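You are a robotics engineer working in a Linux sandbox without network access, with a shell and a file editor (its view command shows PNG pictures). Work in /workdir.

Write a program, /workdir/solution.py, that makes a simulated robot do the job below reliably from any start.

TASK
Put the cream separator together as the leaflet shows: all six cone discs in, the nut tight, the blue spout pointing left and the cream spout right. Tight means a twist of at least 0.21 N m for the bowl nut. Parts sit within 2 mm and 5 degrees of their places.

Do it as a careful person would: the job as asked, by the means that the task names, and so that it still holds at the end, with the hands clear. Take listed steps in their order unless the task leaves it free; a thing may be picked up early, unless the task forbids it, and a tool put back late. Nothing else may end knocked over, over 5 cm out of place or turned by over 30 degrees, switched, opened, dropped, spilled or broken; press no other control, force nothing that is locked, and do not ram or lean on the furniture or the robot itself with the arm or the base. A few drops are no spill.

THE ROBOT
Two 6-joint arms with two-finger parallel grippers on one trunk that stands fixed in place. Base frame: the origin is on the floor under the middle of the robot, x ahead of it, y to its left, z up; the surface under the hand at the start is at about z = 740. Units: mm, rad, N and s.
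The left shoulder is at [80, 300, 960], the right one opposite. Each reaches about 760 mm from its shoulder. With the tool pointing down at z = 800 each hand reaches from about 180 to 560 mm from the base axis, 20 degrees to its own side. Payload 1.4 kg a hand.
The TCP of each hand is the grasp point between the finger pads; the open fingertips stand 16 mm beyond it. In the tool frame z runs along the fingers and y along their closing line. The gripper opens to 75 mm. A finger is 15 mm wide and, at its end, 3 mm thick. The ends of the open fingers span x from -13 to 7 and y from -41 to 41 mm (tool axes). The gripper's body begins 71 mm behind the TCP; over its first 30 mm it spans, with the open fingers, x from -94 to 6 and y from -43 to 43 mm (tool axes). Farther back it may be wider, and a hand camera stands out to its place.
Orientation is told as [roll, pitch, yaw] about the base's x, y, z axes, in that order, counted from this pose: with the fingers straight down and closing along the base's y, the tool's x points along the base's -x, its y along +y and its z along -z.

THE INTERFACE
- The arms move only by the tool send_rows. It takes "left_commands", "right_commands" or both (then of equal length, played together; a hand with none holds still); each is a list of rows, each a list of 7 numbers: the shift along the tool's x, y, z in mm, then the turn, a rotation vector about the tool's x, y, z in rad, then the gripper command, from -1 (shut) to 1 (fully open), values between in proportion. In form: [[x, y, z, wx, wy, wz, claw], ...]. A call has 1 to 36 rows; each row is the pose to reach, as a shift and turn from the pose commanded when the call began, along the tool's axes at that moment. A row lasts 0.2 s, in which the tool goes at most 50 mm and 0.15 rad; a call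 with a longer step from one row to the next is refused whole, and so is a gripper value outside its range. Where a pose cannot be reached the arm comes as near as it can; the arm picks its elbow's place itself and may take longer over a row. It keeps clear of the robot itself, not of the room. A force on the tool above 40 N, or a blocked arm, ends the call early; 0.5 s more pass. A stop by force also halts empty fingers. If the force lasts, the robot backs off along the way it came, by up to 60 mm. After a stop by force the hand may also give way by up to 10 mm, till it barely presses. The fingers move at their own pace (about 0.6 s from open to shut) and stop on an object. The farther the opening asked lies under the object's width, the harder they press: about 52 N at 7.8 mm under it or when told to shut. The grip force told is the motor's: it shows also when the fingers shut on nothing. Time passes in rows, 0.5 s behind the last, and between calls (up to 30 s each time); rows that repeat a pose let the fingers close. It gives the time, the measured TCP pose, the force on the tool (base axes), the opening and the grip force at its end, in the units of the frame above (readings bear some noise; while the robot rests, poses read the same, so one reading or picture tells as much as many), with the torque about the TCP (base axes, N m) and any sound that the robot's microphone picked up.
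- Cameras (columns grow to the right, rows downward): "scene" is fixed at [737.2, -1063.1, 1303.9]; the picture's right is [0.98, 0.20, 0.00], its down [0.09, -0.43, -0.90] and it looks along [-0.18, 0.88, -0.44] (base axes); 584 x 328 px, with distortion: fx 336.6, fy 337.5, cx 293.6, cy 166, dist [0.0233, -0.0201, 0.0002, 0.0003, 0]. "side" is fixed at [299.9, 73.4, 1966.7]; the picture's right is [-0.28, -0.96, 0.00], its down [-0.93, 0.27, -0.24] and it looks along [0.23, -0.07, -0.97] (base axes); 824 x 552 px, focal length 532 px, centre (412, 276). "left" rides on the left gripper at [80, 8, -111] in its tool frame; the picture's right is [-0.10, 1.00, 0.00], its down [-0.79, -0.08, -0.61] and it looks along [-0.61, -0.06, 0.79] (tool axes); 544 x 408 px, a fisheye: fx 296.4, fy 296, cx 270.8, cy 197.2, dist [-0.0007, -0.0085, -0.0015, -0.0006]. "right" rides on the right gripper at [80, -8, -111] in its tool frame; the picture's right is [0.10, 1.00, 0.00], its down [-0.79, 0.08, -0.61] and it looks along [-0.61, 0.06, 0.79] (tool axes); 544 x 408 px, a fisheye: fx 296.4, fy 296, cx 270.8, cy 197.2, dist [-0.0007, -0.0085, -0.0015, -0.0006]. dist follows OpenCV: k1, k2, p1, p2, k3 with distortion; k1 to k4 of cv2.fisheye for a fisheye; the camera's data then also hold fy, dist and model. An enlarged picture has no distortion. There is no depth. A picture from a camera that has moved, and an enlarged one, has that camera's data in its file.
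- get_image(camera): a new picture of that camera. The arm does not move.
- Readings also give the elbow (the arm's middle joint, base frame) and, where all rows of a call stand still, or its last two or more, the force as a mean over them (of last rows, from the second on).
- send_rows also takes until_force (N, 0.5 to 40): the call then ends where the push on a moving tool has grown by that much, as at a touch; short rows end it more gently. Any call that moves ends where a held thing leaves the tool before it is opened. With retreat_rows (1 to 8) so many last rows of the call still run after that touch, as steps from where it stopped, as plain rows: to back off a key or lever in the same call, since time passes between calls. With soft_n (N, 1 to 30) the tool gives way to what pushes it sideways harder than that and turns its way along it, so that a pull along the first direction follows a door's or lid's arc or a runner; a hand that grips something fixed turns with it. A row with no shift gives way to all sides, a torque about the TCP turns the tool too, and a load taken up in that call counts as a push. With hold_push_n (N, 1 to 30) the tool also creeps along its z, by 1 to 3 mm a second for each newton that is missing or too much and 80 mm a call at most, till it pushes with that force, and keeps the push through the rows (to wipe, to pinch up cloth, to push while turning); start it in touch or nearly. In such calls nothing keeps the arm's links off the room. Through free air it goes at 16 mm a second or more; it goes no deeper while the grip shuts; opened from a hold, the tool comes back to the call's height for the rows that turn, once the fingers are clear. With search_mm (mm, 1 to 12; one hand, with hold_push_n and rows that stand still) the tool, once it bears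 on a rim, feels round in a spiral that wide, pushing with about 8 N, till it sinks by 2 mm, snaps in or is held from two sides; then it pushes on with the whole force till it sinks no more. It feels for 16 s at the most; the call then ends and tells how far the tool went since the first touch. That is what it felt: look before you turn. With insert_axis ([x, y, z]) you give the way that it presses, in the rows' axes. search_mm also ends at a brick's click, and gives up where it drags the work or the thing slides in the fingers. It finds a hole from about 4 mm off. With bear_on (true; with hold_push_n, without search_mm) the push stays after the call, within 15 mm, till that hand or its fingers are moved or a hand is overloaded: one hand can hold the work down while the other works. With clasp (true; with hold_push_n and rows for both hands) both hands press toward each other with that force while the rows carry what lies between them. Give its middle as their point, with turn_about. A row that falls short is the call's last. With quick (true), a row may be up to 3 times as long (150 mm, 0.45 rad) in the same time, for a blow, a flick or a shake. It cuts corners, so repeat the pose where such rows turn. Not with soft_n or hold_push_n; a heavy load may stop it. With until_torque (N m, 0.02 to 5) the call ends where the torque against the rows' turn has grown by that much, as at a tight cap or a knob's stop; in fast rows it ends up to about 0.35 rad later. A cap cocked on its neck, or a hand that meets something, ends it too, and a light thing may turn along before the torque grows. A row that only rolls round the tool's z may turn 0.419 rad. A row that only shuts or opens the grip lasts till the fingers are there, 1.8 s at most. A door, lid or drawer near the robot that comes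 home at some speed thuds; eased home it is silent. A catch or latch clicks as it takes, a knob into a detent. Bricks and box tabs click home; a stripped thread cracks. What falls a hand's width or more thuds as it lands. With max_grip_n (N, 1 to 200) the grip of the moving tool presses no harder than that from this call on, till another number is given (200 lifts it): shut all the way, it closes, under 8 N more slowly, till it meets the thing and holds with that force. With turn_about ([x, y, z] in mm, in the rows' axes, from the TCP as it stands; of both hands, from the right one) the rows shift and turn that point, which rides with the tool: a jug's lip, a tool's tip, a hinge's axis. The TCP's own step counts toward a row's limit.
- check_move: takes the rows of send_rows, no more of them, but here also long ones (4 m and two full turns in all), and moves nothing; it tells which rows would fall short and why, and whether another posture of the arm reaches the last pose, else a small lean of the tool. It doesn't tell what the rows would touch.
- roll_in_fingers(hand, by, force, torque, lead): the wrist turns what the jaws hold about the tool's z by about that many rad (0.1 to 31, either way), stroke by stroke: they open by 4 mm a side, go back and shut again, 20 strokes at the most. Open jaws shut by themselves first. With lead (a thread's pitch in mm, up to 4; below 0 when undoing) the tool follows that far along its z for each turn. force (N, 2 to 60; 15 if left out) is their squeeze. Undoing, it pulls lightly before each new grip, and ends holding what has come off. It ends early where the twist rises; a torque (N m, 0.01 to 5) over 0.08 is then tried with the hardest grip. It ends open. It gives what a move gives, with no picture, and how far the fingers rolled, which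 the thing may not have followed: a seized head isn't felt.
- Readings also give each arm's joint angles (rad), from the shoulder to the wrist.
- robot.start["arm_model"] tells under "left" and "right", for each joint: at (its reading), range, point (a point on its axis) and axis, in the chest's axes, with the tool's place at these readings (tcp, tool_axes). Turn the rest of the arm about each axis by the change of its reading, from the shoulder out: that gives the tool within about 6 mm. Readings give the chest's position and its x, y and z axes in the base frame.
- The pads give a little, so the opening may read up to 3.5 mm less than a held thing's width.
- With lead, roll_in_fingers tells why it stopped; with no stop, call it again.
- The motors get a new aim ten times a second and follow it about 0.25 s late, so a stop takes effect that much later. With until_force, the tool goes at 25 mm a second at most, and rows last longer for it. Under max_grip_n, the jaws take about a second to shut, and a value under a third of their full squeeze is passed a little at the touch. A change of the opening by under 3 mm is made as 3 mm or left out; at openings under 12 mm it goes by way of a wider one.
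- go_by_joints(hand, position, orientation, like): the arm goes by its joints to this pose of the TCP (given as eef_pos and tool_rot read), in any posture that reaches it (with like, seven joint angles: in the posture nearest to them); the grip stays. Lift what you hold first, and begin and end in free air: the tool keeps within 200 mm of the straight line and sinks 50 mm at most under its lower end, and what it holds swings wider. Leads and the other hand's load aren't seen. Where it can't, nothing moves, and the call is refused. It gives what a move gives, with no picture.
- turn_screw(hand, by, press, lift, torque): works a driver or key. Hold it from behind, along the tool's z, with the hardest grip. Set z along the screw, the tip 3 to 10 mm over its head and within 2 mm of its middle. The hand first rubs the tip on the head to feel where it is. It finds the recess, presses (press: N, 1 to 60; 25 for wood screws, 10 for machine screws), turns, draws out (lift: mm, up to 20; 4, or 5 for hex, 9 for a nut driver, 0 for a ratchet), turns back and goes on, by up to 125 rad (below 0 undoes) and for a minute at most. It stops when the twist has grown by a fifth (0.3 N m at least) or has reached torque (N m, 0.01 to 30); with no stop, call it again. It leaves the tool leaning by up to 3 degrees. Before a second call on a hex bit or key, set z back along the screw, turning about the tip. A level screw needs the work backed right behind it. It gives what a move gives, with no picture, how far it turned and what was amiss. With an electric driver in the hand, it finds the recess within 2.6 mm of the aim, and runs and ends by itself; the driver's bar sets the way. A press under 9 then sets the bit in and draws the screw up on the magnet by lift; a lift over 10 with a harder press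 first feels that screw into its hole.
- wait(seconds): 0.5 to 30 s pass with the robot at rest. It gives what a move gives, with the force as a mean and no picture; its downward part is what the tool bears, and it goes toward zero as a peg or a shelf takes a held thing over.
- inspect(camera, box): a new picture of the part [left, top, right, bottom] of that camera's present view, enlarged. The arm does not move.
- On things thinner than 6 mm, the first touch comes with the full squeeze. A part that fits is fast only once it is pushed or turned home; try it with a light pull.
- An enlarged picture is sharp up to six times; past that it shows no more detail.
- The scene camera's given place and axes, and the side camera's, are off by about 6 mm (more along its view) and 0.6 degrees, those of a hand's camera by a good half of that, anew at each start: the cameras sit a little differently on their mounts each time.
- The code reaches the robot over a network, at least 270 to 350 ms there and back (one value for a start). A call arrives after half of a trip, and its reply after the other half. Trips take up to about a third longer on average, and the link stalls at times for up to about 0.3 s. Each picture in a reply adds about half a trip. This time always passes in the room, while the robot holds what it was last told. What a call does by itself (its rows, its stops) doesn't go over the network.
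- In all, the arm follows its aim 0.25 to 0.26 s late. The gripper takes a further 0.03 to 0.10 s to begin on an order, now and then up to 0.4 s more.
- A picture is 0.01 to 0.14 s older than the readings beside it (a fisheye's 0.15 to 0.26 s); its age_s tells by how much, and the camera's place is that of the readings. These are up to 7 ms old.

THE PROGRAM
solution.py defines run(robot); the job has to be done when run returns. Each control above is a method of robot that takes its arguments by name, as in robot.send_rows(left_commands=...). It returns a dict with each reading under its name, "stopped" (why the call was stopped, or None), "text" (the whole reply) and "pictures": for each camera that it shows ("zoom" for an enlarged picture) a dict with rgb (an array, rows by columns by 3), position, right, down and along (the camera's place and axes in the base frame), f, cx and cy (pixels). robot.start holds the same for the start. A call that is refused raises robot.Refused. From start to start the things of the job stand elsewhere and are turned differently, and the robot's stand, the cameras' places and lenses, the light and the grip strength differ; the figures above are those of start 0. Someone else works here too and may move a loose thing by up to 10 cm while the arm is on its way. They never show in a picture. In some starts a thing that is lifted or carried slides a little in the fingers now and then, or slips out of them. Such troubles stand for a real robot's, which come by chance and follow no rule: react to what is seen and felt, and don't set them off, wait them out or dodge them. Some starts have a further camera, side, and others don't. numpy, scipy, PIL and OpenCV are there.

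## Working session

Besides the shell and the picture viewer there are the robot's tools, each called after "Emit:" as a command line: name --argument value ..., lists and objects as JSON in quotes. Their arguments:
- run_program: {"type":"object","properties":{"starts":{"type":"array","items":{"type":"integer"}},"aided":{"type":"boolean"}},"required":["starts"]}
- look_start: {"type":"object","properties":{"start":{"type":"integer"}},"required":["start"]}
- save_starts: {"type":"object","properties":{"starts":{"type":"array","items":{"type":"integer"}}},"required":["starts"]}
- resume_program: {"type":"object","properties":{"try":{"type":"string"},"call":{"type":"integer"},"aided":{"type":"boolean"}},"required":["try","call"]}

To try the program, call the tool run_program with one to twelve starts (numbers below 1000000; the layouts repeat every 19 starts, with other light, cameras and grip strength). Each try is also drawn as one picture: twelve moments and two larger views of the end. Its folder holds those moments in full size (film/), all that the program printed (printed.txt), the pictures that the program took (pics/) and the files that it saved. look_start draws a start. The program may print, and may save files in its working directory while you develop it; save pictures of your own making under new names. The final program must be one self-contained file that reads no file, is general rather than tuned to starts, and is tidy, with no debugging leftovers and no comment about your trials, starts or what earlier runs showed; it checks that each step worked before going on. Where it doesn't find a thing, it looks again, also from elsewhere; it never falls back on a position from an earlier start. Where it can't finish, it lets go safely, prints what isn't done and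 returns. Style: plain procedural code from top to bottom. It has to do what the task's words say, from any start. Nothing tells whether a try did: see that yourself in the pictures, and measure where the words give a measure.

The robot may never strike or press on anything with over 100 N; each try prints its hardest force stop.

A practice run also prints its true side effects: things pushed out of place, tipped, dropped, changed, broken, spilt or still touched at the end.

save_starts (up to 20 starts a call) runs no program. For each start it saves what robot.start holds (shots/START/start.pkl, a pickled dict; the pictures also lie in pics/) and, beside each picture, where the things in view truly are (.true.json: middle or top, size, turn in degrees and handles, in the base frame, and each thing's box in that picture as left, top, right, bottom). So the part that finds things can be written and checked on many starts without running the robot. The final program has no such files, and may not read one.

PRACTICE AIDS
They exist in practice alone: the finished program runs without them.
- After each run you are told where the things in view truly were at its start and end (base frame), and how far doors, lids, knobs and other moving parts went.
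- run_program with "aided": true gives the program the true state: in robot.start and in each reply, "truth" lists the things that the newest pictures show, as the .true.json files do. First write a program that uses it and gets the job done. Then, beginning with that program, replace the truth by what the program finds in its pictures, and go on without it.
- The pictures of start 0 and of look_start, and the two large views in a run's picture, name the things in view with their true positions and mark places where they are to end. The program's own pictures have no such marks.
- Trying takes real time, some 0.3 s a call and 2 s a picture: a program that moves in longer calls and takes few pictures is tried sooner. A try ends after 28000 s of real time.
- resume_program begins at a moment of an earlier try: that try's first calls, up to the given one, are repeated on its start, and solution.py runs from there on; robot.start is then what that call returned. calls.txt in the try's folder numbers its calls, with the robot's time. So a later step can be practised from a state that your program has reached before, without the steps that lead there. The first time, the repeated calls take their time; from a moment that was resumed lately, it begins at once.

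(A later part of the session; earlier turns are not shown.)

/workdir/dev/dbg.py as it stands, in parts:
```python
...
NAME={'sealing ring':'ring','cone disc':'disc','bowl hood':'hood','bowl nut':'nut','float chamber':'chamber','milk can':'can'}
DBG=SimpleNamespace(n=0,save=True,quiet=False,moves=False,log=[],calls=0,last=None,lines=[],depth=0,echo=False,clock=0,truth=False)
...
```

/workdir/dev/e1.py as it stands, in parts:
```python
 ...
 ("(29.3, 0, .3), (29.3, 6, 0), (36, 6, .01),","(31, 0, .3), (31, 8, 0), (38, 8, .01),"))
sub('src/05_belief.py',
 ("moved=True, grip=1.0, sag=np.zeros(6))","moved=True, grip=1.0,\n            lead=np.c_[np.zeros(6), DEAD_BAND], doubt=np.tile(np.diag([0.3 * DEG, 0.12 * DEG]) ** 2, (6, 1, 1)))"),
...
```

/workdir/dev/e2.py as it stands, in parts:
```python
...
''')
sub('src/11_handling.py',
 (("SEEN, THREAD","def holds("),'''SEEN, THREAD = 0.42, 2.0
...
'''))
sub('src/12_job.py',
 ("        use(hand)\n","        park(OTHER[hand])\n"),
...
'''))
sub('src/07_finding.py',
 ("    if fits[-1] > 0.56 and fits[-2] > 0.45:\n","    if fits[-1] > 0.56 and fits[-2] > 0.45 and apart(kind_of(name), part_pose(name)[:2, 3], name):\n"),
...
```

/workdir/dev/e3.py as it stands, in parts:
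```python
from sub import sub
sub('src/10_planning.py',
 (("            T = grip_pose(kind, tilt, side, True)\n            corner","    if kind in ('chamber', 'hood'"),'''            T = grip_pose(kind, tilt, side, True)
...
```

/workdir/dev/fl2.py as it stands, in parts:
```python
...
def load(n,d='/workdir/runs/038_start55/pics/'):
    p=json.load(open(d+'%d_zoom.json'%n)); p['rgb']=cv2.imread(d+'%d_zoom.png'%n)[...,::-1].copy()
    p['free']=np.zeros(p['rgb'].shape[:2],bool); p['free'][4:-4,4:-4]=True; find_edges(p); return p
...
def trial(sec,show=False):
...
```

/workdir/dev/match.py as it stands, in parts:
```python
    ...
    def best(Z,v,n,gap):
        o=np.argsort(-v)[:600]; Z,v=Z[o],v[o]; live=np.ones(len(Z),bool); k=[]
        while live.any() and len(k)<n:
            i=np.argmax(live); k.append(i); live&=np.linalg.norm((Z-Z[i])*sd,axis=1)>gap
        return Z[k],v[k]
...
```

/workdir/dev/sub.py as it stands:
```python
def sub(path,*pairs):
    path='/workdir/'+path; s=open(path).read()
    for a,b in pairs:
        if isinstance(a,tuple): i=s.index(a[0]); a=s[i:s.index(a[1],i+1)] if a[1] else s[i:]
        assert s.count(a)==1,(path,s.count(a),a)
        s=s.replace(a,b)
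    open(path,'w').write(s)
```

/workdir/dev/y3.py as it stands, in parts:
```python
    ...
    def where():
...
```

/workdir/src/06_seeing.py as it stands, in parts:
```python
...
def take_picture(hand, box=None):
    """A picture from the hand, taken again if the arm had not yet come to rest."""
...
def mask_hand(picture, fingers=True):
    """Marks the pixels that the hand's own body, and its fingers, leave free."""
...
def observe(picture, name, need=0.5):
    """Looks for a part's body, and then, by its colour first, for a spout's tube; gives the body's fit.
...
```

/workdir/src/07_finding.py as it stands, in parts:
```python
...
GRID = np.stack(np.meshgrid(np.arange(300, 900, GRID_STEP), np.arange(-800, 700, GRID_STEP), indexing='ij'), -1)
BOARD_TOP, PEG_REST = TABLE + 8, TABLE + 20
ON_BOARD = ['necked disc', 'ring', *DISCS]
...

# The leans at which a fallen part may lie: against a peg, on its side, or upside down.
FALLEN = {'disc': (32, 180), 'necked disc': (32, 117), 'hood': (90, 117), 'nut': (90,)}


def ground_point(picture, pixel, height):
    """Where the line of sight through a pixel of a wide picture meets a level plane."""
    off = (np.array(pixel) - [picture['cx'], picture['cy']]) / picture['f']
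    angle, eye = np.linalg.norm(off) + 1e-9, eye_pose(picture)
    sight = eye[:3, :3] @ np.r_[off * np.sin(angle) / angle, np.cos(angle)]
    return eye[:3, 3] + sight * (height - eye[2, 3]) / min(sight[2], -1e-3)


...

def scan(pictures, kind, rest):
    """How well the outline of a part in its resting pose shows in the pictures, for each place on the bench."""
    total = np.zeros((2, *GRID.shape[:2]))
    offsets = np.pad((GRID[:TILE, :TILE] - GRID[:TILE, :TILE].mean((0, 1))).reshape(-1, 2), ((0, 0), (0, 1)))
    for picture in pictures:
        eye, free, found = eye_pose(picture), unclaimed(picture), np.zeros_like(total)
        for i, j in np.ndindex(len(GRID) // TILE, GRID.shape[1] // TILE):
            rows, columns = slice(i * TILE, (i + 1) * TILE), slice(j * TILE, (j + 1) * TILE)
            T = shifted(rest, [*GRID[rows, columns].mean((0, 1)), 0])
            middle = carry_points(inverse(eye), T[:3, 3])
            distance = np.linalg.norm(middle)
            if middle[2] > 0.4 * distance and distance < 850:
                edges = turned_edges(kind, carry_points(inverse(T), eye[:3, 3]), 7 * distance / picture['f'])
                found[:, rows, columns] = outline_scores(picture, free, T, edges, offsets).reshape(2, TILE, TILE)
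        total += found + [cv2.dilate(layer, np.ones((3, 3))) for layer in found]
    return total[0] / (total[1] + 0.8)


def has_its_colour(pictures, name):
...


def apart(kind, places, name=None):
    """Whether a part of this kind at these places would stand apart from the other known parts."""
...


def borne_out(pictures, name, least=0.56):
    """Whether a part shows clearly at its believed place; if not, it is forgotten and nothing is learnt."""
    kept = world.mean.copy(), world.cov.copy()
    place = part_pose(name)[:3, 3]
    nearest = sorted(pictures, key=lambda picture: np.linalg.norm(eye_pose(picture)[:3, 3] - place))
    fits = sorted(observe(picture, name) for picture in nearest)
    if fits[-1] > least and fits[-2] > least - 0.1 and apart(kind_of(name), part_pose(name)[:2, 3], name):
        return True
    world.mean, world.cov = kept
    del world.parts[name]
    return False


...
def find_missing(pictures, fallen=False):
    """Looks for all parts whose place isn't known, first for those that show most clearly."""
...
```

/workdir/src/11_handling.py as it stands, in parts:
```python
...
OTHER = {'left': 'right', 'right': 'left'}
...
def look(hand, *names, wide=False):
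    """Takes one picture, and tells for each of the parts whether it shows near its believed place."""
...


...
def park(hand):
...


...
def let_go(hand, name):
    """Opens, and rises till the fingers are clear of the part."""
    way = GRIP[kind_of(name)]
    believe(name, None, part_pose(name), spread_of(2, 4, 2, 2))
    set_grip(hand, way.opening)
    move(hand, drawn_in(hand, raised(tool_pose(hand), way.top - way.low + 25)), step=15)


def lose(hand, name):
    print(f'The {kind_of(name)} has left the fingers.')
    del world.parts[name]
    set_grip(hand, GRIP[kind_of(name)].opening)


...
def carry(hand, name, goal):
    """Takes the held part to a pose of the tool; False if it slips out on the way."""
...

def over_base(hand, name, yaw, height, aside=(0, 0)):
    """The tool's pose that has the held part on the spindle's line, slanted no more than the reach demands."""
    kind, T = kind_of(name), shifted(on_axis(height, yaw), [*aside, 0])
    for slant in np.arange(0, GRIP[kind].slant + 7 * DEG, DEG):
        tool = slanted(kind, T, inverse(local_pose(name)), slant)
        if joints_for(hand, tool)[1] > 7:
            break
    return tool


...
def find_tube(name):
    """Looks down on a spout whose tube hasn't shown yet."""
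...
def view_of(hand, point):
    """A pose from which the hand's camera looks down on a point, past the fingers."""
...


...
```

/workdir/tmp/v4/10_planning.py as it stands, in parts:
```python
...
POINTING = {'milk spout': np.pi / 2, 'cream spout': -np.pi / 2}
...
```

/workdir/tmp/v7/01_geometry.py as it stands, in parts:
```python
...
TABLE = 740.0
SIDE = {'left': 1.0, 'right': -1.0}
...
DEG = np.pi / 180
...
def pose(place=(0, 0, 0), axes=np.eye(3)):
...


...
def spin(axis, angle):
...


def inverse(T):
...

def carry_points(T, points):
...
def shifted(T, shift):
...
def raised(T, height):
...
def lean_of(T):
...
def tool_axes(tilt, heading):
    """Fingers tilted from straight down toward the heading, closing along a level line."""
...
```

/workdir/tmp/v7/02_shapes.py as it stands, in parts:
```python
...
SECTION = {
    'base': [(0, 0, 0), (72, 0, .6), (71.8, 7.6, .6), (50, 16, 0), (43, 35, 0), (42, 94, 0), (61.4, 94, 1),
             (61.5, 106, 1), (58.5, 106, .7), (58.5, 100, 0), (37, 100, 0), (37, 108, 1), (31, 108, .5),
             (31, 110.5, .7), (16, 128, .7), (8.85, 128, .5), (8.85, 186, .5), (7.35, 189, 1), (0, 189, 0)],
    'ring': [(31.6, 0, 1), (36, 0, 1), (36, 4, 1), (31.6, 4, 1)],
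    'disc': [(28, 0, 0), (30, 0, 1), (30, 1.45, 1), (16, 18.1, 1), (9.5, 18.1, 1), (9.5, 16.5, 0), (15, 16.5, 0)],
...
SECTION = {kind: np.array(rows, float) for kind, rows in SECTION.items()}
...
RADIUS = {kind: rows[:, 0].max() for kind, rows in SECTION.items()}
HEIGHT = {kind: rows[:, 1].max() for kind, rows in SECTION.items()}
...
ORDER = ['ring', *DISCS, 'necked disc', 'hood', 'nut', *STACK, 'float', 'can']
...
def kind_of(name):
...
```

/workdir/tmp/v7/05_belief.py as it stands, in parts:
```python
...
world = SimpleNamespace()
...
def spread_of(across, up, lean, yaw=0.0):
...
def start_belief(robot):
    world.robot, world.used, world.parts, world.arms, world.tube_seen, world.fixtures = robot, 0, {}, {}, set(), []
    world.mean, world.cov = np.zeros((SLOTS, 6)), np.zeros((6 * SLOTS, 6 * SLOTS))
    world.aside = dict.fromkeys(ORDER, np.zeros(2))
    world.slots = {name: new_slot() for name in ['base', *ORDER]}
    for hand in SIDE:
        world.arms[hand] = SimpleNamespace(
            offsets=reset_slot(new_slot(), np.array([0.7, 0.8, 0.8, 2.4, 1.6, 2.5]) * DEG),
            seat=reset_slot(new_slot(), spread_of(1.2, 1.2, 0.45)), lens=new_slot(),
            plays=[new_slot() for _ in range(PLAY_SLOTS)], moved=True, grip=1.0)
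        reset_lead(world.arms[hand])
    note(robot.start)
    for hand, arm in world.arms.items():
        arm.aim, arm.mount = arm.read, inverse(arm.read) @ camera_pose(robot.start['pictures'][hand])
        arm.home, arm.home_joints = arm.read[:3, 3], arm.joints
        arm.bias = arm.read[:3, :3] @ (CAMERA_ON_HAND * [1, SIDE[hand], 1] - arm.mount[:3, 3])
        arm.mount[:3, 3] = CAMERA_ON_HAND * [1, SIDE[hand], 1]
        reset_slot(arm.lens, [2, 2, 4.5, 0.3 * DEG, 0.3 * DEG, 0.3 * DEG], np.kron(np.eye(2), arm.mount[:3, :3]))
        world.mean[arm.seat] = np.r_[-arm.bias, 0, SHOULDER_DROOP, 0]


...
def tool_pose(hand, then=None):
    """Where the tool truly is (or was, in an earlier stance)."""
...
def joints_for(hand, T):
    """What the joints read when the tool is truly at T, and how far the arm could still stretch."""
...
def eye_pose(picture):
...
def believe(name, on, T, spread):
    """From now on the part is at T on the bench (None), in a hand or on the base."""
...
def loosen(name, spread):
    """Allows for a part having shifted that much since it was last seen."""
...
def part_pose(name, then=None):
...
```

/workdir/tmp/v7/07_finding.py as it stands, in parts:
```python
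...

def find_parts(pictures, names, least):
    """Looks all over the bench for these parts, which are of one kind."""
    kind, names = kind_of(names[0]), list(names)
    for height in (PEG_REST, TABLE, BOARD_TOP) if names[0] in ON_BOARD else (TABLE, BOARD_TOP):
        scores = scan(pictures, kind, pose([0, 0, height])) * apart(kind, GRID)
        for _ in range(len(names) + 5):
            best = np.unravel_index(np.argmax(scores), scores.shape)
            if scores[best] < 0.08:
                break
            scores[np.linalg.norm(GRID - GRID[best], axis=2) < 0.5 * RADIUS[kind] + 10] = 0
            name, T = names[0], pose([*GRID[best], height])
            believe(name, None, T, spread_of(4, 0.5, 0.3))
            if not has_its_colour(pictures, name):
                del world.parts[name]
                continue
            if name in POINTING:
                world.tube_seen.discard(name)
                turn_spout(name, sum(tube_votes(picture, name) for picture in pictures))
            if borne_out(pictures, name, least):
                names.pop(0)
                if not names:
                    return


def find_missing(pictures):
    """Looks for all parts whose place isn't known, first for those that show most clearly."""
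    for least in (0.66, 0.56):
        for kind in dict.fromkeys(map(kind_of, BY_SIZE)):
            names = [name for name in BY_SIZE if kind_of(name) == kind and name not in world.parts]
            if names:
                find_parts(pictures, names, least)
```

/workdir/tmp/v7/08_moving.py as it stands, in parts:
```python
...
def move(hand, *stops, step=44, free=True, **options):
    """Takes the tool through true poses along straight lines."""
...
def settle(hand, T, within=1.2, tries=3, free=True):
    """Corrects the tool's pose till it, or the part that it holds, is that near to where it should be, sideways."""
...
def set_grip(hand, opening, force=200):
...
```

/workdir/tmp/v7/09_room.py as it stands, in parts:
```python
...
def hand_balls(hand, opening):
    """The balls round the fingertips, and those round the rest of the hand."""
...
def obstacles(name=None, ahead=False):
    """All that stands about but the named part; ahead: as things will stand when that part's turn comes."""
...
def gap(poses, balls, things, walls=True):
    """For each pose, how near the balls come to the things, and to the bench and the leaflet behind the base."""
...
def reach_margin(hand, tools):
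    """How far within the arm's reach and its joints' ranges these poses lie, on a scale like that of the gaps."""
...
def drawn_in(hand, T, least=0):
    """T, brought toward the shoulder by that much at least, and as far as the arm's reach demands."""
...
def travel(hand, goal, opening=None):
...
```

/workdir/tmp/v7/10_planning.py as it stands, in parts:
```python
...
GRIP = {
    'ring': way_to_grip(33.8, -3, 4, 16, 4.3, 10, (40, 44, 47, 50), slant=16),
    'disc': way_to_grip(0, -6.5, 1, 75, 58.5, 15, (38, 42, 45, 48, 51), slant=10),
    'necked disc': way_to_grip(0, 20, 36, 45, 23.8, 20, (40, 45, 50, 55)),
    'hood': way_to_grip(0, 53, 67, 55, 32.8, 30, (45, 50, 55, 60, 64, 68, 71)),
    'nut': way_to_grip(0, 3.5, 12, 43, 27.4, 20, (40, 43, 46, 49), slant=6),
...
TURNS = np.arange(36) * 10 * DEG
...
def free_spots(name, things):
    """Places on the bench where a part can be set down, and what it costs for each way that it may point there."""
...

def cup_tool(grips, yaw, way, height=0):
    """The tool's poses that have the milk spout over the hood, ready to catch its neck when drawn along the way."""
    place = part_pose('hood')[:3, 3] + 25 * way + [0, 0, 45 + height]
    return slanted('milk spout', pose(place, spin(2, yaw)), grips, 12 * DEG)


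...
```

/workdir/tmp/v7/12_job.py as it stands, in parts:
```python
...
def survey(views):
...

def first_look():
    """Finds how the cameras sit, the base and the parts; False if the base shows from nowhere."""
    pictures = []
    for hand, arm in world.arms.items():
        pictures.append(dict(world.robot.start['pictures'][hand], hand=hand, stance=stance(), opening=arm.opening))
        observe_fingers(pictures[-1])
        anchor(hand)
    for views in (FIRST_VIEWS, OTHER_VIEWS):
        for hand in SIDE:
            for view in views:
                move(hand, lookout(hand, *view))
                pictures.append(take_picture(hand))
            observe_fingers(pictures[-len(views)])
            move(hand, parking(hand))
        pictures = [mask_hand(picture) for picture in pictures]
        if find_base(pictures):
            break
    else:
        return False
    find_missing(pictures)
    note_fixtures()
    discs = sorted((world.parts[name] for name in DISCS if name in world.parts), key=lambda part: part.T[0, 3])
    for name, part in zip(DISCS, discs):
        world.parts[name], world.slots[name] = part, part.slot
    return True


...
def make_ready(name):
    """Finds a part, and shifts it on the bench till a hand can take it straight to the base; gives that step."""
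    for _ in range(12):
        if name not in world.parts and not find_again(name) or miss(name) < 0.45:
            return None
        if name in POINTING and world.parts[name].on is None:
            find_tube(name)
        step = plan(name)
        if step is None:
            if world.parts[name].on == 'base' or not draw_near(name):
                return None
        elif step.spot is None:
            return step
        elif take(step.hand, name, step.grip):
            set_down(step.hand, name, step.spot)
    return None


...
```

```bash
cd /workdir && cp tmp/v7/07_finding.py src/07_finding.py && cat > /tmp/e.py <<'E'
from sub import sub
sub('src/07_finding.py',
('''

def ground_point(''','''
# The leans at which a fallen part may lie: against a peg, on its side, or upside down.
FALLEN = {'disc': (32, 180), 'necked disc': (32, 117), 'hood': (90, 117), 'nut': (90,)}


def ground_point('''),
('''def scan(pictures, kind, rest):
    """How well the outline of a part in its resting pose shows in the pictures, for each place on the bench."""
''','''def scan(pictures, kind, rest, wanted):
    """How well the outline of a part in its resting pose shows in the pictures, for each wanted place on the bench."""
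'''),
('''            if middle[2] > 0.4 * distance and distance < 850:''','''            if wanted[rows, columns].any() and middle[2] > 0.4 * distance and distance < 850:'''),
('''    return total[0] / (total[1] + 0.8)''','''    return wanted * total[0] / (total[1] + 0.8)'''),
('''def borne_out(pictures, name, least=0.56):
    """Whether a part shows clearly at its believed place; if not, it is forgotten and nothing is learnt."""
    kept = world.mean.copy(), world.cov.copy()
    place = part_pose(name)[:3, 3]
    nearest = sorted(pictures, key=lambda picture: np.linalg.norm(eye_pose(picture)[:3, 3] - place))
    fits = sorted(observe(picture, name) for picture in nearest)
''','''def fits_in(pictures, name):
    """Learns a part's pose from the pictures, the nearest first, and gives their fits in rising order."""
    place = part_pose(name)[:3, 3]
    nearest = sorted(pictures, key=lambda picture: np.linalg.norm(eye_pose(picture)[:3, 3] - place))
    return sorted(observe(picture, name) for picture in nearest)


def borne_out(pictures, name, least=0.56):
    """Whether a part shows clearly at its believed place; if not, it is forgotten and nothing is learnt."""
    kept = world.mean.copy(), world.cov.copy()
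    fits = fits_in(pictures, name)
'''),
('''def find_parts(pictures, names, least):''','''def heights_of(name):
    return (PEG_REST, TABLE, BOARD_TOP) if name in ON_BOARD else (TABLE, BOARD_TOP)


def find_parts(pictures, names, least):'''),
('''    for height in (PEG_REST, TABLE, BOARD_TOP) if names[0] in ON_BOARD else (TABLE, BOARD_TOP):
        scores = scan(pictures, kind, pose([0, 0, height])) * apart(kind, GRID)
''','''    for height in heights_of(names[0]):
        scores = scan(pictures, kind, pose([0, 0, height]), apart(kind, GRID))
'''),
('''                find_parts(pictures, names, least)

''','''                find_parts(pictures, names, least)


def lying(kind, lean, yaw, height):
    """The pose of a part that leans by that much toward the yaw and has its lowest point at the height."""
    r, z, _ = SECTION[kind].T
    return pose([0, 0, height + np.max(r * np.sin(lean) - z * np.cos(lean))], spin(2, yaw) @ spin(1, lean))


def has_fallen(T):
    return lean_of(T) > 15 * DEG


def find_fallen(pictures, name):
    """Looks near where a part left the fingers for the pose, upright or not, in which it shows best."""
    kind, kept, trials = kind_of(name), (world.mean.copy(), world.cov.copy()), []
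    rests = np.array([pose([0, 0, height]) for height in heights_of(name)]
                     + [lying(kind, lean * DEG, yaw, height) for lean in FALLEN[kind] for height in (TABLE, BOARD_TOP)
                        for yaw in (TURNS[::2] if lean < 180 else [0])])
    wanted = apart(kind, GRID) & (np.linalg.norm(GRID - world.left_at[name], axis=2) < 200)
    scores = np.array([scan(pictures, kind, rest, wanted) for rest in rests])

    def suppose(T):
        world.mean, world.cov = kept[0].copy(), kept[1].copy()
        believe(name, None, T, spread_of(4, 2, 5, 7) if has_fallen(T) else spread_of(4, 0.5, 0.3))

    for _ in range(10):
        k, i, j = np.unravel_index(np.argmax(scores), scores.shape)
        T, alike = shifted(rests[k], [*GRID[i, j], 0]), rests[:, :3, 2] @ rests[k, :3, 2] > np.cos(25 * DEG)
        scores[alike] *= np.linalg.norm(GRID - GRID[i, j], axis=2) > 20
        suppose(T)
        trials.append((sum(fits_in(pictures, name)[-3:]) if has_its_colour(pictures, name) else 0, T))
    suppose(max(trials, key=lambda trial: trial[0])[1])
    borne_out(pictures, name, 0.6)

'''))
sub('src/05_belief.py',
('''    world.aside = dict.fromkeys(ORDER, np.zeros(2))
''','''    world.aside, world.left_at = dict.fromkeys(ORDER, np.zeros(2)), {}
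'''))
E
cd dev && PYTHONPATH=. python /tmp/e.py; cd ..
cat > dev/fal1.py <<'E'
import glob,sys,time,pickle
exec(''.join(open(f).read() for f in sorted(glob.glob('/workdir/src/[0-9]*.py'))))
exec(open('/workdir/dev/dbg.py').read()); DBG.echo=True; DBG.save=False; DBG.quiet=True
_fi=fits_in
def fits_in(pictures,name):
    T=part_pose(name); r=_fi(pictures,name); E=part_pose(name)
    if '-v' in sys.argv: print('    try',name,T[:3,3].round(),'lean %.0f > %.0f'%(lean_of(T)/DEG,lean_of(E)/DEG),E[:3,3].round(),np.round(np.array(r[::-1][:4])*100),'%.2f'%sum(r[-3:]))
    return r
for f in sorted(g for a in sys.argv[1:] for g in glob.glob('/workdir/runs/%s*/survey*.pkl'%a)):
    d,pics,tr=pickle.load(open(f,'rb')); vars(world).update(d); pics=[mask_hand(p) for p in pics]; world.left_at={}
    lost=[n for n in ORDER if n not in world.parts]; print(f.split('/')[-2:])
    known=[carry_points(part_pose(n),[0,0,HEIGHT[kind_of(n)]/2]) for n in world.parts]
    free=[t for t in tr if NAME.get(t['name'],t['name']) in FALLEN and min(np.linalg.norm(t['centre']-k) for k in known)>8]
    truth={}
    for n in lost:
        c=[t for t in free if NAME.get(t['name'],t['name'])==kind_of(n)]
        if c: truth[n]=c[0]; free.remove(c[0])
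    for n,t in truth.items():
        if n in('hood','nut') and not t['tilt'] and '-a' not in sys.argv: continue
        kept=world.mean.copy(),world.cov.copy(); t0=time.time()
        for o,u in truth.items():
            if o!=n: believe(o,None,pose([*u['centre'][:2],u['centre'][2]-HEIGHT[kind_of(o)]/2]),spread_of(3,1,1))
        world.left_at[n]=np.array(t['centre'][:2])+[30,-30]; find_fallen(pics,n)
        if n not in world.parts: print('  ',n,'NOT FOUND',t['centre'],t['tilt'])
        else:
            T=part_pose(n); m=carry_points(T,[0,0,HEIGHT[kind_of(n)]/2])
            print('  ',n,m.round(),'lean %.0f'%(lean_of(T)/DEG),'| true',t['centre'],t['tilt'],'%.0f s'%(time.time()-t0))
        for o in truth: world.parts.pop(o,None)
        world.mean,world.cov=kept
E
(timeout 560 python dev/fal1.py 057_start0 057_start3 057_start4 057_start20 -v > /tmp/o1.txt 2>&1 &  timeout 560 python dev/fal1.py 057_start5 057_start6 057_start9 057_start26 -v > /tmp/o2.txt 2>&1; wait); grep -hv "    try" /tmp/o1.txt /tmp/o2.txt; head -26 /tmp/o1.txt
```

```text
['057_start0', 'survey.pkl']
   disc 1 [393. 150. 771.] lean 33 | true [393.0, 150.0, 772.0] 33 12 s
   disc 2 [392.  59. 769.] lean 0 | true [393.0, 59.0, 769.0] 0 13 s
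   necked disc [487.  74. 778.] lean 34 | true [487.0, 75.0, 779.0] 31 25 s
['057_start20', 'survey.pkl']
   disc 1 [462. 144. 771.] lean 33 | true [462.0, 144.0, 772.0] 33 13 s
   disc 2 [461.  47. 771.] lean 31 | true [461.0, 47.0, 771.0] 31 13 s
   necked disc [541.  29. 778.] lean 0 | true [541.0, 29.0, 778.0] 0 20 s
['057_start3', 'survey.pkl']
   disc 1 [450. 298. 760.] lean 52 | true [452.0, 297.0, 757.0] 180 12 s
   disc 2 [476. 154. 747.] lean 177 | true [467.0, 159.0, 757.0] 180 13 s
   necked disc [519. 105. 778.] lean 1 | true [517.0, 106.0, 778.0] 0 25 s
['057_start4', 'survey.pkl']
   disc 1 [422. 162. 770.] lean 33 | true [423.0, 163.0, 771.0] 32 13 s
   disc 2 [404.  65. 770.] lean 1 | true [405.0, 65.0, 769.0] 0 13 s
   necked disc [494.  55. 778.] lean 1 | true [495.0, 55.0, 778.0] 0 24 s
['057_start26', 'survey.pkl']
   disc 1 [442. 164. 769.] lean 0 | true [445.0, 164.0, 769.0] 0 13 s
   disc 2 [440.  76. 770.] lean 3 | true [442.0, 76.0, 769.0] 0 12 s
   necked disc [530.  75. 778.] lean 1 | true [531.0, 74.0, 778.0] 0 22 s
['057_start5', 'survey.pkl']
   disc 1 [443. 293. 771.] lean 32 | true [442.0, 290.0, 771.0] 31 12 s
   disc 2 [415. 203. 771.] lean 31 | true [413.0, 200.0, 771.0] 32 13 s
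   necked disc [519. 201. 778.] lean 0 | true [517.0, 199.0, 778.0] 0 23 s
['057_start6', 'survey.pkl']
   disc 1 [435. 171. 769.] lean 0 | true [437.0, 170.0, 769.0] 0 13 s
   disc 2 [473. 124. 754.] lean 178 | true [472.0, 125.0, 757.0] 180 12 s
   necked disc [514.  74. 778.] lean 0 | true [515.0, 72.0, 778.0] 0 25 s
['057_start9', 'survey.pkl']
   disc 1 [397. 152. 769.] lean 0 | true [399.0, 150.0, 769.0] 0 13 s
   disc 2 [402.  72. 772.] lean 32 | true [403.0, 71.0, 771.0] 32 13 s
   necked disc [487.  59. 778.] lean 0 | true [487.0, 58.0, 778.0] 0 24 s
['057_start0', 'survey.pkl']
    try disc 1 [390. 145. 764.] lean 32 > 33 [392. 145. 763.] [79. 73. 70. 69.] 2.23
    try disc 1 [390. 140. 764.] lean 32 > 40 [390. 140. 763.] [69. 56. 54. 48.] 1.79
    try disc 1 [390. 160. 764.] lean 32 > 27 [393. 158. 759.] [59. 59. 53. 52.] 1.71
    try disc 1 [400. 130. 756.] lean 32 > 27 [400. 130. 756.] [51. 50. 47. 45.] 1.47
    try disc 1 [390. 150. 766.] lean 180 > 167 [390. 144. 768.] [59. 58. 54. 48.] 1.71
    try disc 1 [395. 150. 760.] lean 0 > 0 [396. 142. 760.] [56. 55. 51. 49.] 1.62
    try disc 1 [395. 145. 764.] lean 32 > 28 [395. 142. 760.] [66. 65. 63. 46.] 1.94
    try disc 1 [485. -15. 756.] lean 32 > 41 [484. -16. 756.] [56. 49. 47. 39.] 1.52
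    try disc 1 [395. 135. 764.] lean 32 > 32 [395. 137. 765.] [51. 48. 48. 47.] 1.47
    try disc 1 [405. 130. 748.] lean 0 > 0 [403. 120. 748.] [52. 47. 46. 45.] 1.45
    try disc 1 [390. 145. 764.] lean 32 > 33 [392. 145. 763.] [79. 73. 70. 69.] 2.23
   disc 1 [393. 150. 771.] lean 33 | true [393.0, 150.0, 772.0] 33 12 s
    try disc 2 [390.  60. 760.] lean 0 > 0 [392.  59. 760.] [82. 79. 77. 76.] 2.38
    try disc 2 [395.  55. 758.] lean 180 > 179 [393.  58. 759.] [77. 76. 71. 67.] 2.23
    try disc 2 [400.  40. 740.] lean 0 > 0 [399.  45. 741.] [75. 72. 71. 40.] 2.18
    try disc 2 [390.  65. 764.] lean 32 > 23 [392.  64. 763.] [54. 51. 49. 48.] 1.53
    try disc 2 [385.  50. 756.] lean 32 > 39 [387.  49. 755.] [54. 52. 49. 48.] 1.55
    try disc 2 [390.  60. 764.] lean 32 > 2 [391.  59. 761.] [77. 77. 75. 72.] 2.28
    try disc 2 [400.  80. 740.] lean 0 > 0 [400.  79. 740.] [82. 79. 75. 38.] 2.36
    try disc 2 [390.  75. 766.] lean 180 > 179 [392.  60. 761.] [77. 75. 71. 67.] 2.23
    try disc 2 [400.  55. 764.] lean 32 > 8 [392.  57. 761.] [71. 62. 58. 51.] 1.92
    try disc 2 [485. -15. 756.] lean 32 > 41 [484. -16. 756.] [56. 49. 47. 39.] 1.52
    try disc 2 [390.  60. 760.] lean 0 > 0 [392.  59. 760.] [82. 79. 77. 76.] 2.38
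   disc 2 [392.  59. 769.] lean 0 | true [393.0, 59.0, 769.0] 0 13 s
    try necked disc [485.  65. 764.] lean 32 > 34 [484.  65. 763.] [74. 72. 71. 70.] 2.17
```

```bash
cd /workdir && sed -i 's/sum(fits_in(pictures, name)\[-3:\])/sum(fits_in(pictures, name))/' src/07_finding.py && sed -i "s/sum(r\[-3:\])/sum(r)/; s/r\[::-1\]\[:4\]/r[::-1]/" dev/fal1.py && (timeout 560 python dev/fal1.py 057_start3 -v > /tmp/o1.txt 2>&1 &  timeout 560 python dev/fal1.py 057_start6 -v > /tmp/o2.txt 2>&1; wait); grep -v "necked" /tmp/o1.txt; grep "disc 2" /tmp/o2.txt
```

```text
['057_start3', 'survey.pkl']
    try disc 1 [455. 295. 758.] lean 180 > 174 [458. 296. 756.] [86. 82. 53. 43.  0.  0.] 2.64
    try disc 1 [460. 295. 756.] lean 32 > 52 [457. 297. 754.] [81. 74. 71. 47. 46.  0.] 3.20
    try disc 1 [460. 295. 748.] lean 0 > 0 [461. 297. 749.] [67. 65. 59. 51. 46.  0.] 2.88
    try disc 1 [455. 300. 764.] lean 32 > 31 [449. 299. 763.] [68. 53. 53. 51. 45.  0.] 2.70
    try disc 1 [455. 300. 756.] lean 32 > 29 [456. 295. 759.] [59. 59. 50. 46. 42.  0.] 2.57
    try disc 1 [505. 150. 766.] lean 180 > 171 [511. 144. 767.] [59. 53. 46. 44.  0.  0.] 2.02
    try disc 1 [470. 100. 756.] lean 32 > 31 [469. 100. 755.] [51. 46. 46. 45. 41. 40.] 2.69
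    try disc 1 [505. 245. 764.] lean 32 > 50 [505. 248. 766.] [57. 56. 53. 43.  0.  0.] 2.08
    try disc 1 [520. 160. 756.] lean 32 > 28 [524. 162. 756.] [54. 50. 48. 45.  0.  0.] 1.97
    try disc 1 [460. 295. 756.] lean 32 > 52 [457. 297. 754.] [81. 74. 71. 47. 46.  0.] 3.20
   disc 1 [450. 298. 760.] lean 52 | true [452.0, 297.0, 757.0] 180 12 s
    try disc 2 [475. 155. 758.] lean 180 > 177 [475. 155. 756.] [85. 84. 84. 46. 41.  0.] 3.40
    try disc 2 [470. 155. 760.] lean 0 > 0 [472. 156. 760.] [64. 64. 64. 52. 49.  0.] 2.93
    try disc 2 [695. 155. 764.] lean 32 > 42 [699. 157. 763.] [69. 48. 41. 29.  0.  0.] 1.88
    try disc 2 [455. 160. 756.] lean 32 > 27 [451. 163. 758.] [54. 51. 50. 47. 44.  0.] 2.45
    try disc 2 [475. 155. 764.] lean 32 > 15 [464. 166. 770.] [70. 68. 61. 50. 38.  0.] 2.86
    try disc 2 [690. 175. 764.] lean 32 > 36 [689. 175. 769.] [58. 56. 54. 48. 45.  0.] 2.61
    try disc 2 [470. 100. 756.] lean 32 > 31 [469. 100. 755.] [51. 46. 46. 45. 41. 40.] 2.69
    try disc 2 [420.  65. 756.] lean 32 > 32 [421.  70. 758.] [61. 52. 49. 46. 46. 42.] 2.95
    try disc 2 [475. 160. 756.] lean 32 > 38 [475. 150. 756.] [55. 55. 49. 40. 35.  0.] 2.35
    try disc 2 [475. 155. 758.] lean 180 > 177 [475. 155. 756.] [85. 84. 84. 46. 41.  0.] 3.40
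   disc 2 [476. 154. 747.] lean 177 | true [467.0, 159.0, 757.0] 180 12 s
    try disc 2 [475. 125. 766.] lean 180 > 178 [473. 124. 763.] [87. 84. 82. 67. 66. 60.] 4.46
    try disc 2 [485. 115. 748.] lean 0 > 1 [481. 117. 748.] [72. 70. 60. 55. 45. 39.] 3.41
    try disc 2 [690.  60. 764.] lean 32 > 33 [692.  59. 762.] [57. 55. 53. 52. 52. 51.] 3.20
    try disc 2 [475. 125. 764.] lean 32 > 27 [475. 131. 761.] [66. 54. 54. 54. 52.  0.] 2.80
    try disc 2 [440.  80. 756.] lean 32 > 33 [444.  81. 757.] [59. 46. 42. 42. 40. 38.] 2.67
    try disc 2 [465. 130. 756.] lean 32 > 38 [467. 129. 757.] [66. 63. 59. 56. 56. 49.] 3.49
    try disc 2 [510.   0. 756.] lean 32 > 38 [505.  -4. 754.] [64. 50. 50. 44. 36. 29.] 2.72
    try disc 2 [480. 135. 760.] lean 0 > 0 [476. 124. 760.] [72. 70. 66. 63. 57. 48.] 3.74
    try disc 2 [415. 105. 760.] lean 0 > 0 [418.  99. 760.] [61. 51. 49. 43. 43. 41.] 2.88
    try disc 2 [410.  80. 756.] lean 32 > 42 [410.  77. 756.] [56. 53. 50. 50. 50. 49.] 3.07
    try disc 2 [475. 125. 766.] lean 180 > 178 [473. 124. 763.] [87. 84. 82. 67. 66. 60.] 4.46
   disc 2 [473. 124. 754.] lean 178 | true [472.0, 125.0, 757.0] 180 12 s
```

```bash
cd /workdir && cat > /tmp/e.py <<'E'
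from sub import sub
sub('src/07_finding.py',
('''        trials.append((sum(fits_in(pictures, name)) if has_its_colour(pictures, name) else 0, T))
    suppose(max(trials, key=lambda trial: trial[0])[1])
    borne_out(pictures, name, 0.6)
''','''        trials.append((np.sum(np.power(fits_in(pictures, name), 4)) if has_its_colour(pictures, name) else 0, T))
    suppose(max(trials, key=lambda trial: trial[0])[1])
    borne_out(pictures, name, 0.66)
'''))
sub('src/10_planning.py',
('''def cup_tool(''','''def thrust_effort(hand, kind, tools, things):
    """What it costs in risk to bring the open fingers to these poses along their own length, and to rise from there."""
    balls, margin = np.vstack(hand_balls(hand, GRIP[kind].opening)), reach_margin(hand, tools)
    for poses in (tools, tools @ pose([0, 0, -20]), tools @ pose([0, 0, -40]), raised(tools, 40)):
        near = margin > 0
        margin[near] = np.min([margin[near], reach_margin(hand, poses[near]), gap(poses[near], balls, things) - 1], 0)
    return np.where(margin > 0, 6 / np.maximum(margin, 1e-3), np.inf)


def plan_righting(name):
    """The hand and grip that best take a fallen part, and the tool's pose in which to let it go, so near upright that
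    it tips back onto its foot; None if there are none."""
    kind, things, best = kind_of(name), obstacles(name), None
    way, steepest = GRIP[kind], 0.85 * np.arctan2(RADIUS[kind], 0.45 * HEIGHT[kind])
    spots = sorted(free_spots(name, things), key=lambda s: 5 * s[1].min() + np.linalg.norm(s[0][:2, 3] - [430, 0]) / 99)
    choices = list(product(spots[:6], np.linspace(0, steepest, 4), TURNS[::3], (2, 20)))
    ends = np.array([spot @ lying(kind, lean, yaw, fall) for (spot, _), lean, yaw, fall in choices]).reshape(-1, 4, 4)
    risks = np.array([3 * room.min() + 2 * lean + fall / 10 for (_, room), lean, _, fall in choices])
    for hand, tilt in product(SIDE, TURNS) if spots else ():
        axes = spin(2, TURNS) @ tool_axes(tilt, 0)
        grips = pose([0, 0, (max(way.low, 0) + way.top) / 2] - axes @ [-2, 0, 5], axes)
        if gap(grips[:1], np.vstack(hand_balls(hand, way.width + 4)), [(kind, np.eye(4))], walls=False) < 0.5:
            continue
        picking = thrust_effort(hand, kind, part_pose(name) @ grips, things)
        if picking.min() < (best.cost if best else np.inf):
            tools = ends[:, None] @ grips[::2]
            costs = picking.min() + thrust_effort(hand, kind, tools, things) + risks[:, None]
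            if costs.min() < (best.cost if best else np.inf):
                best = SimpleNamespace(hand=hand, grip=grips[picking.argmin()], cost=costs.min(),
                                       end=tools.reshape(-1, 4, 4)[costs.argmin()])
    return best


def cup_tool('''))
sub('src/11_handling.py',
('''    believe(name, None, part_pose(name), spread_of(2, 4, 2, 2))
    set_grip(hand, way.opening)
''','''    believe(name, None, part_pose(name), spread_of(2, 4, 2, 2))
    world.left_at[name] = part_pose(name)[:2, 3]
    set_grip(hand, way.opening)
'''),
('''    print(f'The {kind_of(name)} has left the fingers.')
''','''    print(f'The {kind_of(name)} has left the fingers.')
    world.left_at[name] = part_pose(name)[:2, 3]
'''),
('''def over_base(''','''def set_upright(name):
    """Takes a fallen part, turns it as near upright as the hand can and lets it go; then it has to be sought anew."""
    step, way = plan_righting(name), GRIP[kind_of(name)]
    if step is None:
        del world.parts[name], world.left_at[name]
        return
    hand = step.hand

    def tool(back):
        return part_pose(name) @ step.grip @ pose([0, 0, -back])

    park(OTHER[hand])
    travel(hand, tool(40), way.opening)
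    loosen(name, spread_of(3, 3, 3, 3))
    if look(hand, name, wide=True)[0]:
        for back in (25, 0):
            look(hand, name)
            move(hand, tool(back), step=10)
            settle(hand, tool(back))
        set_grip(hand, 0, way.force)
        believe(name, hand, inverse(tool_pose(hand)) @ part_pose(name), spread_of(1, 1, 1.5, 1))
        move(hand, raised(tool_pose(hand), 40), step=12)
        if not carry(hand, name, raised(step.end, 40)):
            return
        move(hand, step.end, step=10, free=False)
        world.left_at[name] = part_pose(name)[:2, 3]
    del world.parts[name]
    set_grip(hand, way.opening)
    move(hand, tool_pose(hand) @ pose([0, 0, -40]), step=12)
    move(hand, drawn_in(hand, raised(tool_pose(hand), 50)))


def over_base('''))
sub('src/12_job.py',
('''def first_look():''','''def close_views(place):
    pictures = []
    for hand in SIDE:
        park(OTHER[hand])
        travel(hand, view_of(hand, np.r_[place, TABLE + 40]), 75)
        pictures.append(mask_hand(take_picture(hand)))
    return pictures


def first_look():'''),
('''        find_missing(pictures)
        for other in known.keys()''','''        if name in world.left_at and kind_of(name) in FALLEN:
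            find_fallen(pictures + close_views(world.left_at[name]), name)
        find_missing(pictures)
        for other in known.keys()'''),
('''        if name in POINTING and world.parts[name].on is None:
            find_tube(name)
''','''        if name in world.left_at and kind_of(name) in FALLEN and has_fallen(part_pose(name)):
            set_upright(name)
            continue
        if name in POINTING and world.parts[name].on is None:
            find_tube(name)
'''))
E
cd dev && PYTHONPATH=. python /tmp/e.py; cd ..
cat > dev/fal4.py <<'E'
import glob,sys,time,pickle
exec(''.join(open(f).read() for f in sorted(glob.glob('/workdir/src/[0-9]*.py'))))
np.set_printoptions(suppress=True,precision=0,linewidth=170)
d,pics,tr=pickle.load(open('/workdir/runs/057_start4/survey.pkl','rb')); vars(world).update(d)
def show(n,T):
    believe(n,None,T,spread_of(1,1,1)); t=time.time(); s=plan_righting(n)
    if s is None: print(n,T[:3,3],'lean %.0f az %.0f'%(lean_of(T)/DEG,np.arctan2(T[1,2],T[0,2])/DEG),'NONE','%.0f s'%(time.time()-t))
    else:
        E=s.end@inverse(s.grip)
        print(n,T[:3,3],'lean %.0f az %4.0f'%(lean_of(T)/DEG,np.arctan2(T[1,2],T[0,2])/DEG),s.hand[0],'cost %.1f'%s.cost,'pick',joints_for(s.hand,T@s.grip)[0]/DEG,'end',joints_for(s.hand,s.end)[0]/DEG,E[:3,3],'lean %.0f'%(lean_of(E)/DEG),'%.0f s'%(time.time()-t))
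    del world.parts[n]
if sys.argv[1]=='a':
    for az in range(0,360,45): show('hood',shifted(lying('hood',117*DEG,az*DEG,TABLE),[450,-100,0]))
    for az in range(0,360,90): show('hood',shifted(lying('hood',117*DEG,az*DEG,TABLE),[590,-330,0]))
    for az in range(0,180,60): show('nut',shifted(lying('nut',90*DEG,az*DEG,TABLE),[450,-100,0]))
else:
    for az in range(0,360,60): show('disc 1',shifted(lying('disc',32*DEG,az*DEG,BOARD_TOP),[416+5*np.cos(az*DEG),154+5*np.sin(az*DEG),0]))
    show('disc 1',shifted(lying('disc',180*DEG,0,BOARD_TOP),[460,105,0])); show('disc 1',shifted(lying('disc',180*DEG,0,TABLE),[460,-105,0]))
    for az in range(0,360,90): show('necked disc',shifted(lying('necked disc',117*DEG,az*DEG,TABLE),[450,-60,0]))
    for az in range(0,360,120): show('necked disc',shifted(lying('necked disc',32*DEG,az*DEG,BOARD_TOP),[494,56,0]))
E
(timeout 500 python dev/fal4.py a > /tmp/o1.txt 2>&1 & timeout 500 python dev/fal4.py b > /tmp/o2.txt 2>&1; wait); cat /tmp/o1.txt /tmp/o2.txt
```

```text
hood [ 450. -100.  785.] lean 117 az 0 NONE 0 s
hood [ 450. -100.  785.] lean 117 az 45 NONE 0 s
hood [ 450. -100.  785.] lean 117 az   90 r cost 5.6 pick [ 44.  70.  49.  67.  20. -49.] end [ 38.  31. 127. -27.  33.  23.] [420. -80. 765.] lean 42 1 s
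hood [ 450. -100.  785.] lean 117 az  135 r cost 2.2 pick [ 52.  56.  87.  44.  37. -81.] end [ 43.  28. 144. -48.  39.  21.] [ 400. -100.  750.] lean 14 1 s
hood [ 450. -100.  785.] lean 117 az 180 NONE 0 s
hood [ 450. -100.  785.] lean 117 az -135 NONE 0 s
hood [ 450. -100.  785.] lean 117 az -90 NONE 0 s
hood [ 450. -100.  785.] lean 117 az  -45 r cost 13.1 pick [ 10.  63.  64.  57. -18.  58.] end [ 38.  31. 127. -27.  33.  23.] [420. -80. 765.] lean 42 0 s
hood [ 590. -330.  785.] lean 117 az 0 NONE 0 s
hood [ 590. -330.  785.] lean 117 az 90 NONE 0 s
hood [ 590. -330.  785.] lean 117 az 180 NONE 0 s
hood [ 590. -330.  785.] lean 117 az -90 NONE 0 s
nut [ 450. -100.  755.] lean 90 az 0 NONE 0 s
nut [ 450. -100.  755.] lean 90 az 60 NONE 0 s
nut [ 450. -100.  755.] lean 90 az 120 NONE 0 s
disc 1 [421. 154. 764.] lean 32 az    0 l cost 3.8 pick [-19.  58.  70.  63.   4. -16.] end [-37.  62.  66.  48.  23. -95.] [400. -80. 762.] lean 42 3 s
disc 1 [418. 158. 764.] lean 32 az   60 l cost 3.8 pick [ -8.  49.  91.  48.  20. -64.] end [-34.  64.  68.  45.  33. -92.] [400. -80. 762.] lean 42 5 s
disc 1 [414. 158. 764.] lean 32 az  120 l cost 3.8 pick [-29.  60.  70.  66.  -9.  32.] end [-56.  64.  57.  58.  -7.  97.] [400. -80. 762.] lean 42 3 s
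disc 1 [411. 154. 764.] lean 32 az  180 l cost 3.8 pick [-19.  63.  64.  70.   6. -15.] end [-56.  64.  57.  58.  -7.  97.] [400. -80. 762.] lean 42 3 s
disc 1 [414. 150. 764.] lean 32 az -120 l cost 3.8 pick [-39.  43. 103.  37. -21.  83.] end [-34.  64.  68.  45.  33. -92.] [400. -80. 762.] lean 42 5 s
disc 1 [418. 150. 764.] lean 32 az  -60 l cost 3.8 pick [-29.  56.  75.  59.  -6.  33.] end [-37.  62.  66.  48.  23. -95.] [400. -80. 762.] lean 42 3 s
disc 1 [460. 105. 766.] lean 180 az 0 NONE 1 s
disc 1 [ 460. -105.  758.] lean 180 az 0 NONE 1 s
necked disc [450. -60. 768.] lean 117 az 0 NONE 0 s
necked disc [450. -60. 768.] lean 117 az 90 NONE 0 s
necked disc [450. -60. 768.] lean 117 az 180 NONE 0 s
necked disc [450. -60. 768.] lean 117 az -90 NONE 0 s
necked disc [494.  56. 764.] lean 32 az 0 NONE 0 s
necked disc [494.  56. 764.] lean 32 az 120 NONE 0 s
necked disc [494.  56. 764.] lean 32 az -120 NONE 0 s
```

```bash
cd /workdir && wc -l src/*.py && ls tmp/*.py dev/*.py | head -100
```

```text
    88 src/01_geometry.py
   135 src/02_shapes.py
   148 src/03_pictures.py
    41 src/04_arm.py
   164 src/05_belief.py
   245 src/06_seeing.py
   189 src/07_finding.py
   135 src/08_moving.py
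   142 src/09_room.py
   280 src/10_planning.py
   551 src/11_handling.py
   132 src/12_job.py
  2250 total
dev/armfit.py
dev/armreg.py
dev/armreg2.py
dev/base.py
dev/bias.py
dev/calib.py
dev/can1.py
dev/can2.py
dev/can3.py
dev/canfit.py
dev/col.py
dev/core.py
dev/dbg.py
dev/dep.py
dev/det1.py
dev/det2.py
dev/det3.py
dev/det4.py
dev/det5.py
dev/det6.py
dev/det7.py
dev/drop.py
dev/e1.py
dev/e2.py
dev/e3.py
dev/fal1.py
dev/fal2.py
dev/fal3.py
dev/fal4.py
dev/fing.py
dev/fl1.py
dev/fl2.py
dev/fl3.py
dev/floatfit.py
dev/fr.py
dev/full.py
dev/h11.py
dev/kin.py
dev/lag.py
dev/lag2.py
dev/lay.py
dev/lead.py
dev/match.py
dev/meas1.py
dev/meas2.py
dev/meas3.py
dev/mv.py
dev/mv2.py
dev/mv3.py
dev/mv4.py
dev/nest.py
dev/nest2.py
dev/nx.py
dev/off1.py
dev/off2.py
dev/off3.py
dev/plan1.py
dev/plan2.py
dev/plot.py
dev/rc.py
dev/res.py
dev/s1.py
dev/s2.py
dev/sagfit.py
dev/shape.py
dev/short.py
dev/show.py
dev/st1.py
dev/st2.py
dev/st3.py
dev/st4.py
dev/st5.py
dev/sub.py
dev/t1.py
dev/t2.py
dev/t3.py
dev/top.py
dev/tub1.py
dev/tub2.py
dev/tub3.py
dev/tub4.py
dev/tub5.py
dev/tub6.py
dev/tube.py
dev/up.py
dev/wall.py
dev/watch.py
dev/x0.py
dev/x1.py
dev/x2.py
dev/x3.py
dev/x4.py
dev/x5.py
dev/x6.py
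dev/x7.py
dev/x8.py
dev/x9.py
dev/y1.py
dev/y2.py
dev/y3.py
```

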